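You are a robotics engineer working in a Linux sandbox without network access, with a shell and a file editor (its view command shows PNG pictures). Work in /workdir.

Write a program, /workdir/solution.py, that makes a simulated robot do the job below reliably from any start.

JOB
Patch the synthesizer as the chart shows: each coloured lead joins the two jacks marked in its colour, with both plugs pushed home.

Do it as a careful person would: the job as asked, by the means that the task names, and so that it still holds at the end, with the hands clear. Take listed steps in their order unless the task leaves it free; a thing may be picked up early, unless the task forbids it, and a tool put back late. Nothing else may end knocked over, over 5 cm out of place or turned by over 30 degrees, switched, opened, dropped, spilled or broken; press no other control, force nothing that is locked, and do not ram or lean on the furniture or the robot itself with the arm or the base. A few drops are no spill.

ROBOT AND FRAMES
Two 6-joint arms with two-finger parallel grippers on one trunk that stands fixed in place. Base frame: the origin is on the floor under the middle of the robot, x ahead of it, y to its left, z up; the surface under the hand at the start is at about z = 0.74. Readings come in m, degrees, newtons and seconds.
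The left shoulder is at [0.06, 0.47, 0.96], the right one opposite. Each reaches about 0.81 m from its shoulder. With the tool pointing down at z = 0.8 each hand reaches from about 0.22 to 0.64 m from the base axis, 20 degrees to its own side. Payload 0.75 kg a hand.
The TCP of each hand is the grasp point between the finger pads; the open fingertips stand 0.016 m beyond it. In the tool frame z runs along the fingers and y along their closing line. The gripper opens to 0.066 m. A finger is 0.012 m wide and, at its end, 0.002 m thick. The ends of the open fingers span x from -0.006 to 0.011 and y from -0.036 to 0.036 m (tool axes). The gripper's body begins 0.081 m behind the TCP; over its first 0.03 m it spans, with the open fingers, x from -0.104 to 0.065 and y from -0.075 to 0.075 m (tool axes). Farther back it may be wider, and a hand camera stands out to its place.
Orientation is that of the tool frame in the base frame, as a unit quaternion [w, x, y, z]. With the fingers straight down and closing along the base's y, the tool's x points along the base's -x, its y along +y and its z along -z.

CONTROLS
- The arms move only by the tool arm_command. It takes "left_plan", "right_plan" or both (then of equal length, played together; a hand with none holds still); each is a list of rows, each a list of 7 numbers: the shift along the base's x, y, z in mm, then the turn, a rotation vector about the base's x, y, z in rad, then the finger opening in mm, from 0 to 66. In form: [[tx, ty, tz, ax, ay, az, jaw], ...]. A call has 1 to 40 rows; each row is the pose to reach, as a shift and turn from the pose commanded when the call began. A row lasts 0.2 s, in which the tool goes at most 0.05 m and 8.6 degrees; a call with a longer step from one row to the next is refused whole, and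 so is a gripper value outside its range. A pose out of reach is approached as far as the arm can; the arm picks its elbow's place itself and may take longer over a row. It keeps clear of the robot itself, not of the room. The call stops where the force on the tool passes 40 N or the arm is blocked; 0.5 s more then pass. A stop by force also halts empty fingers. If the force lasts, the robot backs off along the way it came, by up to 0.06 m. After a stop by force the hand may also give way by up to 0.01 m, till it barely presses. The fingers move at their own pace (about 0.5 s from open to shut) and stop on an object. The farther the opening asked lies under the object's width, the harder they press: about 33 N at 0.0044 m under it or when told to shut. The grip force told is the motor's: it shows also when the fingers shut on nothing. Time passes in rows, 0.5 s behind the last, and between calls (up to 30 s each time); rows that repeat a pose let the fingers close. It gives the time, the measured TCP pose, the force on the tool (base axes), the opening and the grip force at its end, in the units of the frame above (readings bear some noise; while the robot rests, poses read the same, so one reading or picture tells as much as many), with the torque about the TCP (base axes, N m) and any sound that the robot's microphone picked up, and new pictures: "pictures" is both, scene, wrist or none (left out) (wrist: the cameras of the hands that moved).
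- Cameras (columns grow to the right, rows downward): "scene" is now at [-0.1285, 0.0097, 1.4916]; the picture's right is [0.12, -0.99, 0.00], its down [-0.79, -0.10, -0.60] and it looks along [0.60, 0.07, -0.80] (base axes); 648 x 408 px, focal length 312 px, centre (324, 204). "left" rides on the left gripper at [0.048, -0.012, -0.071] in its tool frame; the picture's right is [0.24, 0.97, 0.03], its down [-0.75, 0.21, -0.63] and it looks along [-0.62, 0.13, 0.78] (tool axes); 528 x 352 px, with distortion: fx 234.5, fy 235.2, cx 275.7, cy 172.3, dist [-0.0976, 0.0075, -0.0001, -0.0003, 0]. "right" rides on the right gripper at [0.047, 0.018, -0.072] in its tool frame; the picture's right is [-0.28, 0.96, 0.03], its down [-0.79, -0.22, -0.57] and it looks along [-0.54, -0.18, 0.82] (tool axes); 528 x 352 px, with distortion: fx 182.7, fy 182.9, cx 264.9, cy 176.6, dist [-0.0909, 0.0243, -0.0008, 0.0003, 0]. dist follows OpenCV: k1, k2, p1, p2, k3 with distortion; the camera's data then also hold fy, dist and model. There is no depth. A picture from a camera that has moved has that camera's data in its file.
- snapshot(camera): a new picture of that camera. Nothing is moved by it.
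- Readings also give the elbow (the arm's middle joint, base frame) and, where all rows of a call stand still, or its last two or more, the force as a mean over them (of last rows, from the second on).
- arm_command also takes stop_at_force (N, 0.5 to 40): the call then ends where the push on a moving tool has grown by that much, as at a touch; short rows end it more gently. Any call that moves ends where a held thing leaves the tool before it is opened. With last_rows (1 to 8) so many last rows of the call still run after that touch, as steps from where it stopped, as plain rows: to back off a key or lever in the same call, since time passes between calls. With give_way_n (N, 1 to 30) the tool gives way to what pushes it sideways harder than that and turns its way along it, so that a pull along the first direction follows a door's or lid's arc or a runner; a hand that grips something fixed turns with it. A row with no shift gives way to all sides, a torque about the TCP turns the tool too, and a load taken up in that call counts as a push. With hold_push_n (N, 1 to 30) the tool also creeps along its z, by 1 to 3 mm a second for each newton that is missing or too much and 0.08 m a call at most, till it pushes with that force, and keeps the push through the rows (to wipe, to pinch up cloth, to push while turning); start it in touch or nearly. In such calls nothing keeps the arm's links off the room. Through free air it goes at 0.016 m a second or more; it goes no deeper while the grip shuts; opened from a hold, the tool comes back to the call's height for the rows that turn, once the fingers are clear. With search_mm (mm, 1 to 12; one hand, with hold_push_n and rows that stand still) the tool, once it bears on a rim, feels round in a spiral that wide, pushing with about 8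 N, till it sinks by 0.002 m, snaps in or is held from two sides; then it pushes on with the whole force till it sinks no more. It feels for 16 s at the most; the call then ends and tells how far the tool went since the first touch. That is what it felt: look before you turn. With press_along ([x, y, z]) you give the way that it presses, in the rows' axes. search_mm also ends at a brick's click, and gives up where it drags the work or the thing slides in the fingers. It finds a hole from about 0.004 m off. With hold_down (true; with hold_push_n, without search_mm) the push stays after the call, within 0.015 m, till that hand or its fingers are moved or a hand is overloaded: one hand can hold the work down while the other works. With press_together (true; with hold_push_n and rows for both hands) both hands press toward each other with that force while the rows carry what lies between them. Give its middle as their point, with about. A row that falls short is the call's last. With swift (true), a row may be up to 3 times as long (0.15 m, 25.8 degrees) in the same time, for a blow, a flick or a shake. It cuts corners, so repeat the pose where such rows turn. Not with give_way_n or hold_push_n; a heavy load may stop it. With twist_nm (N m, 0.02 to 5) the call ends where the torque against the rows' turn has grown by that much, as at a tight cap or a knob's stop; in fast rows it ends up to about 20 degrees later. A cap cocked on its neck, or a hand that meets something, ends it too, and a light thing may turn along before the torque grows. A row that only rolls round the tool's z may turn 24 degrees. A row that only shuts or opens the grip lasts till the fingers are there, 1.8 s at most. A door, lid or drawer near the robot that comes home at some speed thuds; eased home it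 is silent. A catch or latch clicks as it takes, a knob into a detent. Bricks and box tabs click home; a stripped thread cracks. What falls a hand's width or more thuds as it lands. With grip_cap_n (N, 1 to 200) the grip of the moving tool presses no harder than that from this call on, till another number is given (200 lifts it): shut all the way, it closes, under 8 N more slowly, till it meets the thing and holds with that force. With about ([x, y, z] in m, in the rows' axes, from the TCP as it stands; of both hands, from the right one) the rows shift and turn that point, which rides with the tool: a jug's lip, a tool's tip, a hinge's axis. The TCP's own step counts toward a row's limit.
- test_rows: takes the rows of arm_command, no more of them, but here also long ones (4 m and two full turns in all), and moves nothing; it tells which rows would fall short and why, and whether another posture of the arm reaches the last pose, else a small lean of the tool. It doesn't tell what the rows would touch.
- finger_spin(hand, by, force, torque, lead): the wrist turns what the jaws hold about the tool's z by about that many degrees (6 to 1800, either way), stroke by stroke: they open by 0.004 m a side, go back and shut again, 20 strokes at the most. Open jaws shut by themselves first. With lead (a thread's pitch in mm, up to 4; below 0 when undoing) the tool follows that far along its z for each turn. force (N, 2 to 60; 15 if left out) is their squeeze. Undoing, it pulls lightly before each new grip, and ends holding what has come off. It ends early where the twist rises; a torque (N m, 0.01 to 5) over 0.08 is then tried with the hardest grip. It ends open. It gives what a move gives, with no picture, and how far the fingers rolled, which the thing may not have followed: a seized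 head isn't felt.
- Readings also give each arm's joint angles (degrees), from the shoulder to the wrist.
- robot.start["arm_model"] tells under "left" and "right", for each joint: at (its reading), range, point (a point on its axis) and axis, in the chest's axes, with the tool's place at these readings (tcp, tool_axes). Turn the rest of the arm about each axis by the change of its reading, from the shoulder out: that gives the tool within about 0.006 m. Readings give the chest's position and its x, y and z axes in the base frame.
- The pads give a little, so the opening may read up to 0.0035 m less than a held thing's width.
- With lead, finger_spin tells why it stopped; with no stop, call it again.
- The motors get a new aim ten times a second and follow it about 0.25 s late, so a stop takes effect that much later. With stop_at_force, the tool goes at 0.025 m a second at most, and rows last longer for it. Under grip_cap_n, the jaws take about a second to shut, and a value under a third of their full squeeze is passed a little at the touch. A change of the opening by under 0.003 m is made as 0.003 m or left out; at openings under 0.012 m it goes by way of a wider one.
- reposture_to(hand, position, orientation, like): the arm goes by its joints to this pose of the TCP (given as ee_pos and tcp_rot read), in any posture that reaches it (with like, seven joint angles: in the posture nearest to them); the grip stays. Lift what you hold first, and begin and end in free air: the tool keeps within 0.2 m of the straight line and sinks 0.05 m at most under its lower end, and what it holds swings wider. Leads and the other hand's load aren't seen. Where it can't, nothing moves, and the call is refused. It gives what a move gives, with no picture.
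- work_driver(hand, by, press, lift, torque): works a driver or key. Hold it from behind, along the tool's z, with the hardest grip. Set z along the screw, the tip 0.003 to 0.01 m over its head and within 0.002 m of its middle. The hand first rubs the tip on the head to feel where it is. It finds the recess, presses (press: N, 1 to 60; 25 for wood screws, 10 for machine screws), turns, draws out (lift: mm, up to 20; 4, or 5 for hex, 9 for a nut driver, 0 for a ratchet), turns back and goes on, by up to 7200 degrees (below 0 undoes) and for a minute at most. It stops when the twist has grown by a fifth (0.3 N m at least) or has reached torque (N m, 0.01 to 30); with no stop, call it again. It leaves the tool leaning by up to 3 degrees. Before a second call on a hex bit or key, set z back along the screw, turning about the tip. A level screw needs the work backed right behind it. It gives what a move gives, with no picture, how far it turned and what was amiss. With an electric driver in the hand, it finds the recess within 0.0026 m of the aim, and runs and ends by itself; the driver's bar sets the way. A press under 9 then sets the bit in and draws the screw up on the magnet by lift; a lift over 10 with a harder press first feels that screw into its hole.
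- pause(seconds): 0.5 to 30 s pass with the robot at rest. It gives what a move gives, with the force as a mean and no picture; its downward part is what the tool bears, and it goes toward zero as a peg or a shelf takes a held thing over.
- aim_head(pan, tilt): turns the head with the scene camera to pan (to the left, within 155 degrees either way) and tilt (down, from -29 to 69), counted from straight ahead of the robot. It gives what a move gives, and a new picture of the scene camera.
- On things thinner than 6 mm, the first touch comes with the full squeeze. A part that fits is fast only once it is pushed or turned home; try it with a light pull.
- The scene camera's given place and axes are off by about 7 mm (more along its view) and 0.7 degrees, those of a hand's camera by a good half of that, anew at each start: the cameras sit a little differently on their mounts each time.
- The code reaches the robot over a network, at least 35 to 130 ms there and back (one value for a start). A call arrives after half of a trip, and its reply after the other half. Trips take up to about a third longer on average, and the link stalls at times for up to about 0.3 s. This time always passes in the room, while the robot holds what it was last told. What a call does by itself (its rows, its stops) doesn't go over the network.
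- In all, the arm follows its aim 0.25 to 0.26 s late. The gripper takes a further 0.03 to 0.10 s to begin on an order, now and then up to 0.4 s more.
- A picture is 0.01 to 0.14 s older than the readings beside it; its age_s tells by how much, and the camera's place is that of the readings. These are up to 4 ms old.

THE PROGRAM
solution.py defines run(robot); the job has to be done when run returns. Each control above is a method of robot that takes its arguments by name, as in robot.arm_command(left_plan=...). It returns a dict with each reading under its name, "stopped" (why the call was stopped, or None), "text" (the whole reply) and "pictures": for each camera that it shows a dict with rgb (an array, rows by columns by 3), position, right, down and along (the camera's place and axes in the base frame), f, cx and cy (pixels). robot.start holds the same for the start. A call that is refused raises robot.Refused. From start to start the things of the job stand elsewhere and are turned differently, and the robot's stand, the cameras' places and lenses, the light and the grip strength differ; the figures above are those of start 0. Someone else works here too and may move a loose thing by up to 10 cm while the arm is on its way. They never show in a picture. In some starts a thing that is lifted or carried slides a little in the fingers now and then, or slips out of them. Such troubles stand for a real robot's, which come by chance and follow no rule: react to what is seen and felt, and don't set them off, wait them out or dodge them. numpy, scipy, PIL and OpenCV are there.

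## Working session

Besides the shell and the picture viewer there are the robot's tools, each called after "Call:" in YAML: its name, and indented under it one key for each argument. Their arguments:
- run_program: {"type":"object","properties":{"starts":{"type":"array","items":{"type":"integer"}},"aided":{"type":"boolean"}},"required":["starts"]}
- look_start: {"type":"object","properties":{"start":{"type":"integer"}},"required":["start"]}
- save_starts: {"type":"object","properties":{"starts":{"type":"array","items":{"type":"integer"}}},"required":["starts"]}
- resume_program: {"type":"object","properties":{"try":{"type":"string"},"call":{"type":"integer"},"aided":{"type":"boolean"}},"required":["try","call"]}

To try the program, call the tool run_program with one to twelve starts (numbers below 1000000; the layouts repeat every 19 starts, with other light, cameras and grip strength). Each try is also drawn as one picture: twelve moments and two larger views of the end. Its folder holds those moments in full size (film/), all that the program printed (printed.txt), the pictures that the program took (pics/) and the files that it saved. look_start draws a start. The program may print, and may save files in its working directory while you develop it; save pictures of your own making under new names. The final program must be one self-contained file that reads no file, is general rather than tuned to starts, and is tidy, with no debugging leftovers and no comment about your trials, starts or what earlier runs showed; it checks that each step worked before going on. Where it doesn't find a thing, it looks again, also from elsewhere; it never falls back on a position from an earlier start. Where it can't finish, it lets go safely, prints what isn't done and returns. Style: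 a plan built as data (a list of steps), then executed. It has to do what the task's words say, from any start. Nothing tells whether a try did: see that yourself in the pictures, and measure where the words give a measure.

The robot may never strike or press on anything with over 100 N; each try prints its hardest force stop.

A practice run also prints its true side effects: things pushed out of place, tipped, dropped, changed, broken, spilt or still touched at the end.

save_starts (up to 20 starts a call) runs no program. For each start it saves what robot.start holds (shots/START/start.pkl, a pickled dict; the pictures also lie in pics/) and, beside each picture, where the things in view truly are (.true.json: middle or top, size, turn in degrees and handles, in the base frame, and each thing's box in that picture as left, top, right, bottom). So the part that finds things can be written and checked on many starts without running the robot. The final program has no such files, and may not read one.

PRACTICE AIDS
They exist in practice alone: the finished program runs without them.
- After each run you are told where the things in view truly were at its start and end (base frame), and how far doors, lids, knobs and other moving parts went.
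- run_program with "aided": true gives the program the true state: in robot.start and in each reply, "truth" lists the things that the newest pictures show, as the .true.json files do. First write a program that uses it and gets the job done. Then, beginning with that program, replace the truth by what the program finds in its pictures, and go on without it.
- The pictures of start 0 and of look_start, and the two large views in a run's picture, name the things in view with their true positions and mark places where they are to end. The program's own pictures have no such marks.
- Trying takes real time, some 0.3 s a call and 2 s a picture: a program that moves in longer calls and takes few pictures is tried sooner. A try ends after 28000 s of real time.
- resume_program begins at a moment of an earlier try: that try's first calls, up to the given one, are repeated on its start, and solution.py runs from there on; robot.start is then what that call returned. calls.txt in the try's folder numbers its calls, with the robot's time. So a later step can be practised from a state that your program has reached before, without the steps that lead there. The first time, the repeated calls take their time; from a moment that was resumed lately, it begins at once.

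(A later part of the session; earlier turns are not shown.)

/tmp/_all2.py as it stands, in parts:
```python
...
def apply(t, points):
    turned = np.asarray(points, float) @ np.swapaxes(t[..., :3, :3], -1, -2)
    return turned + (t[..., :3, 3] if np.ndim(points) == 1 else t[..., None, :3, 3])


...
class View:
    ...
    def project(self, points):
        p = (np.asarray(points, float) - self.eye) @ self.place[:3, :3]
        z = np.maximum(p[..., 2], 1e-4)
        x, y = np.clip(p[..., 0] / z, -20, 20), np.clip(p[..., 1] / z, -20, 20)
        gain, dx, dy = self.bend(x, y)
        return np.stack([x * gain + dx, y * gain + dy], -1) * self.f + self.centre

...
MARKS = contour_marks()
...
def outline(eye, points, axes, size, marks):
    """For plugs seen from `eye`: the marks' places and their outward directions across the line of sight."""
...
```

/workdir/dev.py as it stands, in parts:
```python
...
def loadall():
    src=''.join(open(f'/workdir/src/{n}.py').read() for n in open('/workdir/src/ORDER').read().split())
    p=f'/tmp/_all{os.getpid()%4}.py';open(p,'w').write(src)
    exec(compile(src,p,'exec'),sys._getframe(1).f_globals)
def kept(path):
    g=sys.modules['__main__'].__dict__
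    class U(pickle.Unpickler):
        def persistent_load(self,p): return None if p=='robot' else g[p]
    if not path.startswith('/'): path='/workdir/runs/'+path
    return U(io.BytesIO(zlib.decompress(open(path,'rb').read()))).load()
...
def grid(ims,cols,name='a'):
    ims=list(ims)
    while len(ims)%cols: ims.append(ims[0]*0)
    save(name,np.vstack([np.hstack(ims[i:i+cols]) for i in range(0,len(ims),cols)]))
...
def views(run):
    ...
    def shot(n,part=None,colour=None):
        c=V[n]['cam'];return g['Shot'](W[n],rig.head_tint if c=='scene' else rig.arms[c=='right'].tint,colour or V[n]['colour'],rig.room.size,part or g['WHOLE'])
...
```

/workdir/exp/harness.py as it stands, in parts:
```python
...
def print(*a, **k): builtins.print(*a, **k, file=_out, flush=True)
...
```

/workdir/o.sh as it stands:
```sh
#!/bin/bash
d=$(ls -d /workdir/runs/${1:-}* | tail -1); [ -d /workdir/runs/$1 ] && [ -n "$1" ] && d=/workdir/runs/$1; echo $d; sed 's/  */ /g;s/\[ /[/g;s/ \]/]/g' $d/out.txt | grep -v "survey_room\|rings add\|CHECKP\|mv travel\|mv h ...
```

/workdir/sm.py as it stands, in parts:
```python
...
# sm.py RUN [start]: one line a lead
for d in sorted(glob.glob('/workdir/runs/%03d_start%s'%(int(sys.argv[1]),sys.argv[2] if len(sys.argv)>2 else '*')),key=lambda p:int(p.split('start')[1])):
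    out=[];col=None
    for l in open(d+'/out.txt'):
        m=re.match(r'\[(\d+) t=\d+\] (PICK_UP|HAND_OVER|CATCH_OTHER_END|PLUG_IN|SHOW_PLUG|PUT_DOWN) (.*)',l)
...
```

View /workdir/v/a.png

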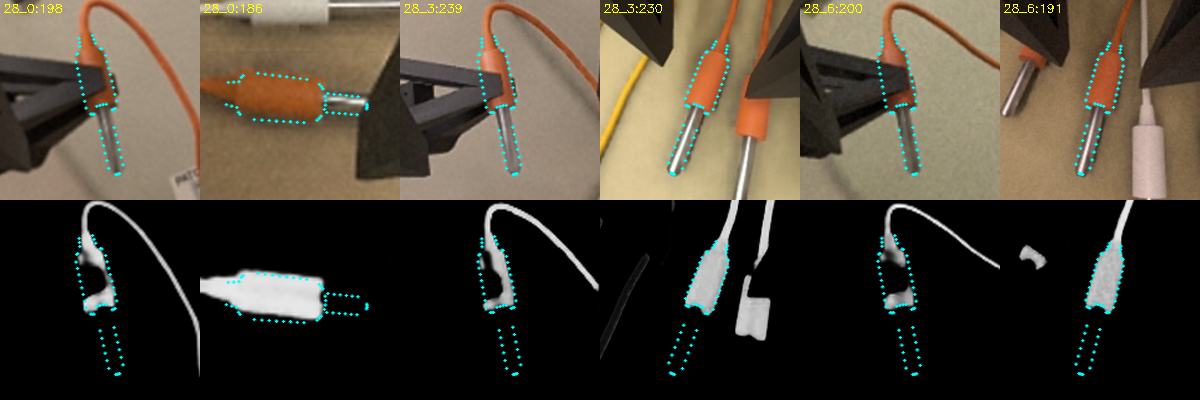

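```bash
cd /workdir && cat > seg.sh <<'E'
#!/bin/bash
# seg.sh run_start from to [grep -v pattern]
r=$(printf %03d ${1%_*})_start${1#*_}
/workdir/o.sh $r | awk -v a=$2 -v b=$3 '/^\[/{n=substr($1,2)+0} n>=a&&n<=b' | grep -v "${4:-mv \|fit \|opt }" | sed 's/ t=[0-9]*\]//;s/^\[//' | cut -c1-${W:-150}
E
chmod +x seg.sh; ./seg.sh 28_2 257 297 "mv \|fit \|opt \|dry"; ./seg.sh 28_5 146 265 "mv \|fit \|opt \|dry\|dip"
```

```text
257 grip r 16.0 16.3 F 1 -0 3
260 slant held 7.9 0.0 24.1 phi 23.2
260 PLUG_IN left orange 8
264 held seen held 11.5 0.1 22.8 phi 23.2 lat 1.4 0.63
266 rings see_jacks 4
268 rings see_jacks 5
268 aim held 11.5 0.1 22.8 phi 23.2 fix -0.6 -0.1 0.0 tip -1.0 0.2 7.9
270 @ dip 2.0 0.5 1.7 F -2 2 11
271 @ deep 7.6 -0.4 0.9 F -1 2 19
275 @ dip 0.1 0.2 -1.7 F 1 -2 7
276 @ deep 4.8 0.0 -2.5 F -3 2 15
283 @ dip 1.7 0.4 -1.6 F 2 -0 5
284 @ deep 2.4 1.1 -6.3 F -4 2 12
286 @ press 14.0 () 2.6 0.9 -6.5 lean 0.6 0.2 F 0 0 25
287 @ press 14.0 (0.0,) 2.4 1.0 -6.5 lean 0.4 0.2 F -4 6 21
288 @ press 18.0 (0.0,) 2.4 0.9 -6.6 lean 0.4 0.2 F -1 2 25
289 @ press 22.0 (0.0,) 2.5 0.9 -6.7 lean 0.4 0.1 F -0 3 29
290 @ press 26.0 (0.0,) 2.5 0.9 -6.7 lean 0.4 0.1 F -4 3 31
291 @ press 30.0 (np.float64(0.015),) -0.1 0.7 -11.2 lean -0.1 0.3 F 6 -4 24
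292 @ press 30.0 (np.float64(0.015),) -1.2 0.6 -15.9 lean -0.3 0.4 F 6 -5 22
293 @ press 30.0 (np.float64(0.015),) -6.6 1.7 -31.3 lean -1.2 0.9 F 14 -10 6
294 @ press 30.0 (np.float64(0.015),) -5.5 1.2 -39.9 lean -0.7 0.6 F 5 -7 18
295 >> ['stopped in row 3 (left hand): the force on the tool passed its limit at 40 N (the readings are from after the stop); the commanded pose is no
TROUBLE a move was stopped: stopped in row 3 (left hand): the force on the tool passed its limit at 40 N (the readings are from after the stop); the c
295 RECOVER
297 PLUG_IN left orange 8
146 grip r 16.0 16.6 F -1 0 3
149 slant held 7.6 0.0 22.0 phi 23.6
149 PLUG_IN left red 2
153 held seen held 10.5 -0.4 21.1 phi 23.6 lat 1.8 0.78
155 rings see_jacks 6
157 rings see_jacks 7
157 aim held 10.5 -0.4 21.1 phi 23.6 fix 1.7 -0.8 0.9 tip 0.5 0.4 8.8
160 @ deep 4.3 -1.3 1.8 F -3 3 15
166 @ deep 3.1 -1.2 -1.4 F -0 1 11
173 @ deep 4.8 -1.0 -1.8 F -2 2 11
179 @ deep 1.1 -1.4 -0.9 F -0 2 11
187 @ deep 3.5 -0.8 -1.7 F 1 0 10
195 @ deep 3.5 -3.2 -2.1 F 1 0 11
TROUBLE the red plug does not find its jack
197 RECOVER
197 PLUG_IN left red 2
201 held seen held 7.1 -1.1 20.9 phi 23.6 lat 1.4 0.73
203 rings see_jacks 7
205 rings see_jacks 8
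205 aim held 7.1 -1.1 20.9 phi 23.6 fix 1.4 -0.7 0.6 tip 0.6 -0.5 9.3
208 @ deep 4.4 0.0 -1.5 F -1 3 10
214 @ deep 3.6 -1.1 -2.6 F 2 0 10
222 @ deep 5.1 -0.3 -3.6 F -1 2 10
229 @ deep -0.8 -0.1 -4.1 F -0 2 9
234 @ deep 1.7 0.6 -4.4 F -0 0 8
239 @ deep 2.3 -3.8 -4.7 F -0 0 8
TROUBLE the red plug does not find its jack
241 RECOVER
241 PLUG_IN left red 2
245 held seen held 5.8 -1.9 19.2 phi 23.6 lat 1.4 0.60
247 rings see_jacks 7
249 rings see_jacks 7
249 aim held 5.8 -1.9 19.2 phi 23.6 fix 1.1 -0.7 0.5 tip 0.2 0.4 8.1
255 @ deep 4.8 -0.6 -6.4 F -1 2 8
257 @ press 14.0 () 8.2 0.6 -11.2 lean 0.4 -0.1 F 6 -0 10
258 @ press 14.0 (0.0,) 1.5 8.6 -24.6 lean -0.9 1.1 F 7 -6 5
259 @ press 14.0 (0.0,) 2.6 7.9 -26.7 lean -0.2 1.1 F -10 14 25
260 @ press 14.0 (0.0,) 2.8 8.0 -26.9 lean -0.2 1.1 F -8 12 27
261 @ press 18.0 (0.0,) 2.8 7.9 -27.1 lean -0.2 1.1 F -9 13 30
262 @ press 22.0 (0.0,) 2.7 8.0 -27.1 lean -0.2 1.2 F -8 11 33
263 >> ['stopped in row 2 (left hand): the force on the tool passed its limit at 40 N (the readings are from after the stop); the commanded pose is no
TROUBLE a move was stopped: stopped in row 2 (left hand): the force on the tool passed its limit at 40 N (the readings are from after the stop); the c
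263 RECOVER
265 PLUG_IN left red 2
```

```bash
cd /workdir && cat > ins.py <<'E'
import sys,glob,re
# ins.py RUN: per insertion
for d in sorted(glob.glob('/workdir/runs/%03d_start%s'%(int(sys.argv[1]),sys.argv[2] if len(sys.argv)>2 else '*')),key=lambda p:int(p.split('start')[1])):
    cur=None
    for l in open(d+'/out.txt'):
        w=l.split()
        if 'PLUG_IN' in l:
            if cur:print(cur)
            cur='%s:%s %s%s%s'%(d.split('start')[1],w[0][1:],w[3][0],w[4][:3],w[5]);dry=0
        elif 'held seen' in l: cur+=' z%s p%s'%(w[7],w[9])
        elif '@ dry' in l: dry+=1
        elif '@ dip' in l: cur+=' |%d %s,%s'%(dry,w[4],w[5]);dry=0
        elif '@ deep' in l: cur+=',%.0f'%float(w[6]) if float(w[6])<-4.8 else ',%s'%w[6]
        elif '@ press 0.0' in l: i=w.index('lean');cur+=' =>%s %s'%('' if 'SNAP' in l else 'NOSNAP',','.join(w[i-3:i]))
    print(cur)
E
python ins.py 28
```

```text
0:116 lred0 z23.4 p22.2 |5 2.5,-0.6,1.9 |2 0.1,-1.3,-8 => -1.0,0.1,-28.9
0:153 lred2 z23.8 p23.3 |4 0.9,-0.4,0.9 |2 0.9,-1.2,-5 => -1.6,0.1,-28.5
2:116 lred2 z24.3 p24.5 |2 1.5,0.0,-8 => -2.2,-0.5,-29.6
2:147 lred0 z23.8 p23.3 |4 1.0,0.0,-9 => -1.5,-0.1,-30.4
2:224 lora3 z23.5 p23.1 |1 0.3,-0.2,0.0 |5 -0.1,-0.5,-9 => -1.2,0.2,-30.9
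2:260 lora8 z22.8 p23.2 |1 2.0,0.5,0.9 |2 0.1,0.2,-2.5 |5 1.7,0.4,-6
2:297 lora8 z21.7 p23.2 |1 -0.1,0.1,-9
2:324 lora8 z21.6 p23.2 |2 0.3,-0.3,-10
3:116 lred2 z23.3 p24.5 |5 1.3,0.2,0.8 |4 1.6,0.3,-5 => -1.9,0.1,-32.2
3:156 lred0 z24.1 p23.4 |1 0.9,-1.8,-1.6 |3 1.5,-0.5,3.1 |2 2.4,-0.6,1.9 |4 -1.4,0.2,-2.9 |2 0.9,1.4,1.5 |2 1.3,-1.5,1.0
3:197 lred0 z25.7 p23.4 |2 0.5,0.6,-9 => -0.4,0.3,-30.6
5:116 lred0 z25.3 p21.3 |4 0.6,-1.5,-7 => -2.1,-0.5,-27.5
5:149 lred2 z21.1 p23.6 |1 0.8,-0.3,1.8 |3 0.9,-0.4,-1.4 |4 1.9,-0.9,-1.8 |3 -1.3,-0.3,-0.9 |5 1.0,1.2,-1.7 |5 0.8,-2.8,-2.1
5:197 lred2 z20.9 p23.6 |1 -0.0,-0.0,-1.5 |3 0.7,-0.5,-2.6 |5 1.9,-0.1,-3.6 |4 -2.5,-0.6,-4.1 |2 0.7,0.6,-4.4 |2 1.3,-3.5,-4.7
5:241 lred2 z19.2 p23.6 |4 -0.2,-1.1,-6
5:265 lred2 z19.3 p23.6 |3 -0.1,-1.2,-10
6:124 lred2 z24.4 p22.9 |1 0.7,0.2,-9 => -1.2,0.2,-29.6
6:152 lred0 z24.1 p21.6 |2 1.5,-0.7,0.7 |3 1.7,-0.3,-9 => -0.6,0.1,-30.8
8:116 lred0 z24.7 p21.6 |1 -0.5,-0.1,-8 => -1.1,-0.1,-25.9
8:146 lred2 z22.9 p21.0 |2 1.2,0.4,0.9 |4 0.7,-0.4,-8 => -0.8,-0.2,-28.1
8:224 lora3 z23.8 p19.8 |2 0.1,-0.8,1.4 |5 1.5,-0.9,-6 => -1.2,-0.2,-28.0
8:261 lora8 z22.9 p23.2 |4 0.3,-0.9,0.5 |5 1.0,-2.1,-7 => -1.5,0.2,-27.9
8:343 lyel10 z24.1 p21.1 |1 -0.1,-1.0,-6 => -2.7,-0.6,-27.4
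8:373 lyel1 z23.9 p20.6 |5 2.5,-0.1,1.6 |3 1.1,1.3,-0.4 |2 4.0,0.9,-6 => -1.5,0.0,-26.3
8:459 lgre4 z24.0 p19.2 |1 -0.2,-1.9,1.6 |5 0.2,-2.3,-5 => -1.2,0.3,-27.2
8:495 lgre18 z22.5 p21.9 |1 -0.9,-0.1,-8 => -1.5,0.1,-26.3
8:555 lblu12 z23.9 p21.0 |3 -0.1,-1.0,-0.1 |4 0.8,-2.4,1.0 |1 2.2,0.4,-0.1 |5 -2.1,-1.4,-8 => -0.4,-0.0,-27.1
8:604 lblu19 z22.6 p22.9 |2 -0.5,-1.6,0.3 |5 0.0,-0.4,-9 => -0.7,0.2,-27.5
```

```bash
cd /workdir && cat > zj.py <<'E'
from dev import *; loadall()
# zj.py cols run:n,a-b,who ... : zoom on the held plug and the jack
ims=[]
for spec in sys.argv[2:]:
  run,ns=spec.split(':');shot,V,F,rig=views(run)
  for t in ns.split(','):
    if t[0].isdigit(): a,b=(t.split('-')*2)[:2];sel=[n for n in V if int(a)<=n<=int(b) and V[n]['cam']!='scene']
    else: sel=[n for n in V if V[n]['who']==t]
    for n in sel:
        v=shot(n).view;c=v.project(apply(V[n]['tool'],[.011,0,.03]));k=1.7*234/v.f[0];M=np.array([[-k,0,60+k*c[0]],[0,-k,160+k*c[1]]])
        im=cv2.warpAffine((255*(v.rgb/255.)**.6).astype(np.uint8),M,(120,290),flags=cv2.INTER_CUBIC);cv2.putText(im,run.split('_')[-1]+':'+str(n),(3,284),0,.45,(255,255,0),1)
        for f in [f for f in F if n in f['n']][-1:]:
            for q in v.project(outline(v.eye,f['plug'][None,:3,3],f['plug'][None,:3,2],rig.room.size,MARKS)[0][0])@M[:,:2].T+M[:,2]: cv2.circle(im,tuple(int(round(x)) for x in q),0,(0,255,255),-1)
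        ims.append(im)
grid(ims,int(sys.argv[1]))
E
python zj.py 11 28_2:264,272,277 28_5:153,161,167,201 28_0:see_held,_stroked 28_8:146-160,224-238
```

```text
(no output)
```

View /workdir/v/a.png

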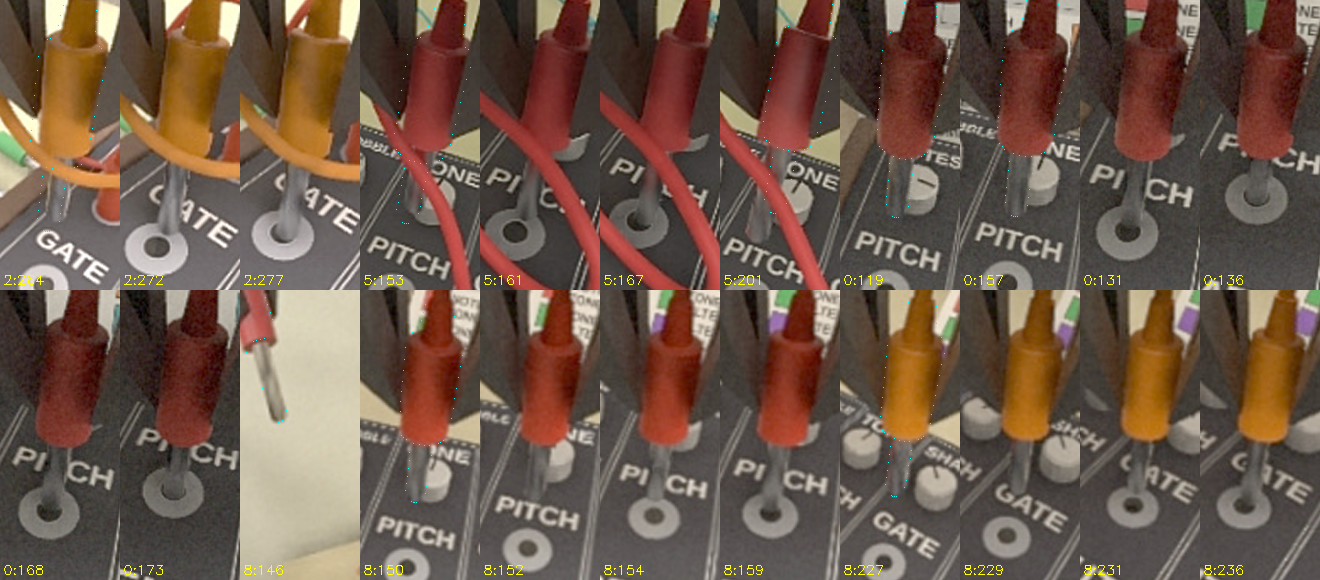

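```bash
cd /workdir && cat > sc.py <<'E'
from dev import *; loadall()
# sc.py cols run:n|who|last ... : head pictures zoomed on the synth
ims=[]
for spec in sys.argv[2:]:
  run,ns=spec.split(':');shot,V,F,rig=views(run);S=[n for n in V if V[n]['cam']=='scene']
  for t in ns.split(','):
    if t[0].isdigit(): a,b=(t.split('-')*2)[:2];sel=[n for n in S if int(a)<=n<=int(b)]
    elif t=='last': sel=S[-1:]
    else: sel=[n for n in S if V[n]['who']==t][1:]
    for n in sel:
        v=shot(n,colour='red').view;c=v.project(rig.room.panel[:3,3]+[.02,0,.04]);k=2.0;M=np.array([[k,0,200-k*c[0]],[0,k,140-k*c[1]]])
        im=cv2.warpAffine((255*(v.rgb/255.)**.75).astype(np.uint8),M,(400,270),flags=cv2.INTER_CUBIC);cv2.putText(im,run.split('_')[-1]+':'+str(n),(3,264),0,.45,(255,255,0),1)
        ims.append(im)
grid(ims,int(sys.argv[1]))
E
python sc.py 3 28_8:overlook 28_0:last 28_3:last 28_6:last 28_2:last
```

```text
(no output)
```

View /workdir/v/a.png

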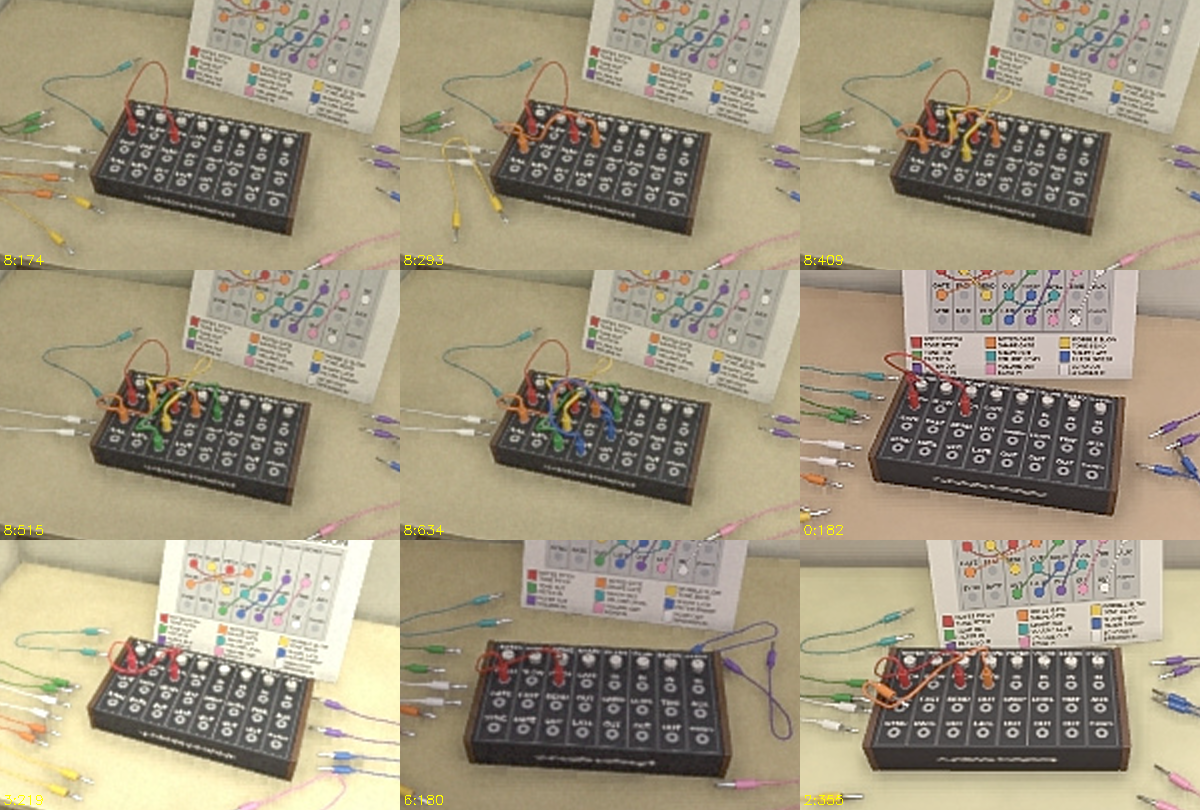

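```bash
cd /workdir && W=260 ./seg.sh 28_8 645 656 "zzz"; python - <<'E'
from dev import *; loadall()
rig=kept('028_start8/state_655.bin')[0]
for a in rig.arms: print(a.hand,np.degrees(a.q).round(),a.aim_known)
E
python vw.py 3 0.7 28_8:647-655
```

```text
645 mv pick_up r 497 -220 750 e 2.1 -0.3 1.2 F 1 -0 2 o 22.9
646 grip r 0 11.4 F -2 -0 3
646 closed held 14.3 0.0 12.2 phi 86.6
647 mv pick_up r 497 -220 794 e 0.4 -0.7 -0.7 F 1 0 -5 o 11.4
647 HAND_OVER right purple
647 opt plan_meeting 0.0 0.38 0.09 1.19 0.06 0.76 1.05 -1.66 1.25 cpu 0.3
650 fit see_plug 0.59 d -0.1 0.7 -3.8 tilt -7.5 4.6
652 fit see_plug 0.83 0.44 d -3.4 -2.0 -0.9 tilt -2.0 -4.7
653 mv take l 366 98 1179 e -1.2 -0.1 -1.1 F -7 4 -2 o 37.4
654 grip l 0 2.1 F -6 4 -1
655 grip l 38.0 38.2 F -6 3 -3
TROUBLE the left hand missed the plug
655 RECOVER
655 HAND_OVER right purple
655 opt plan_meeting 0.0 0.38 0.09 1.19 0.06 0.76 1.05 -1.66 1.25 cpu 0.2
TROUBLE arm_command was refused: row 9 steps farther than a row can; nothing moved
656 RECOVER
656 HAND_OVER right purple
656 opt plan_meeting 0.0 0.38 0.09 1.19 0.06 0.76 1.05 -1.66 1.25 cpu 0.2
TROUBLE arm_command was refused: row 9 steps farther than a row can; nothing moved
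left [-27.   7.  93. -87.  74.  55.] True
right [56. 20. 61. 25. 31. 15.] True
```

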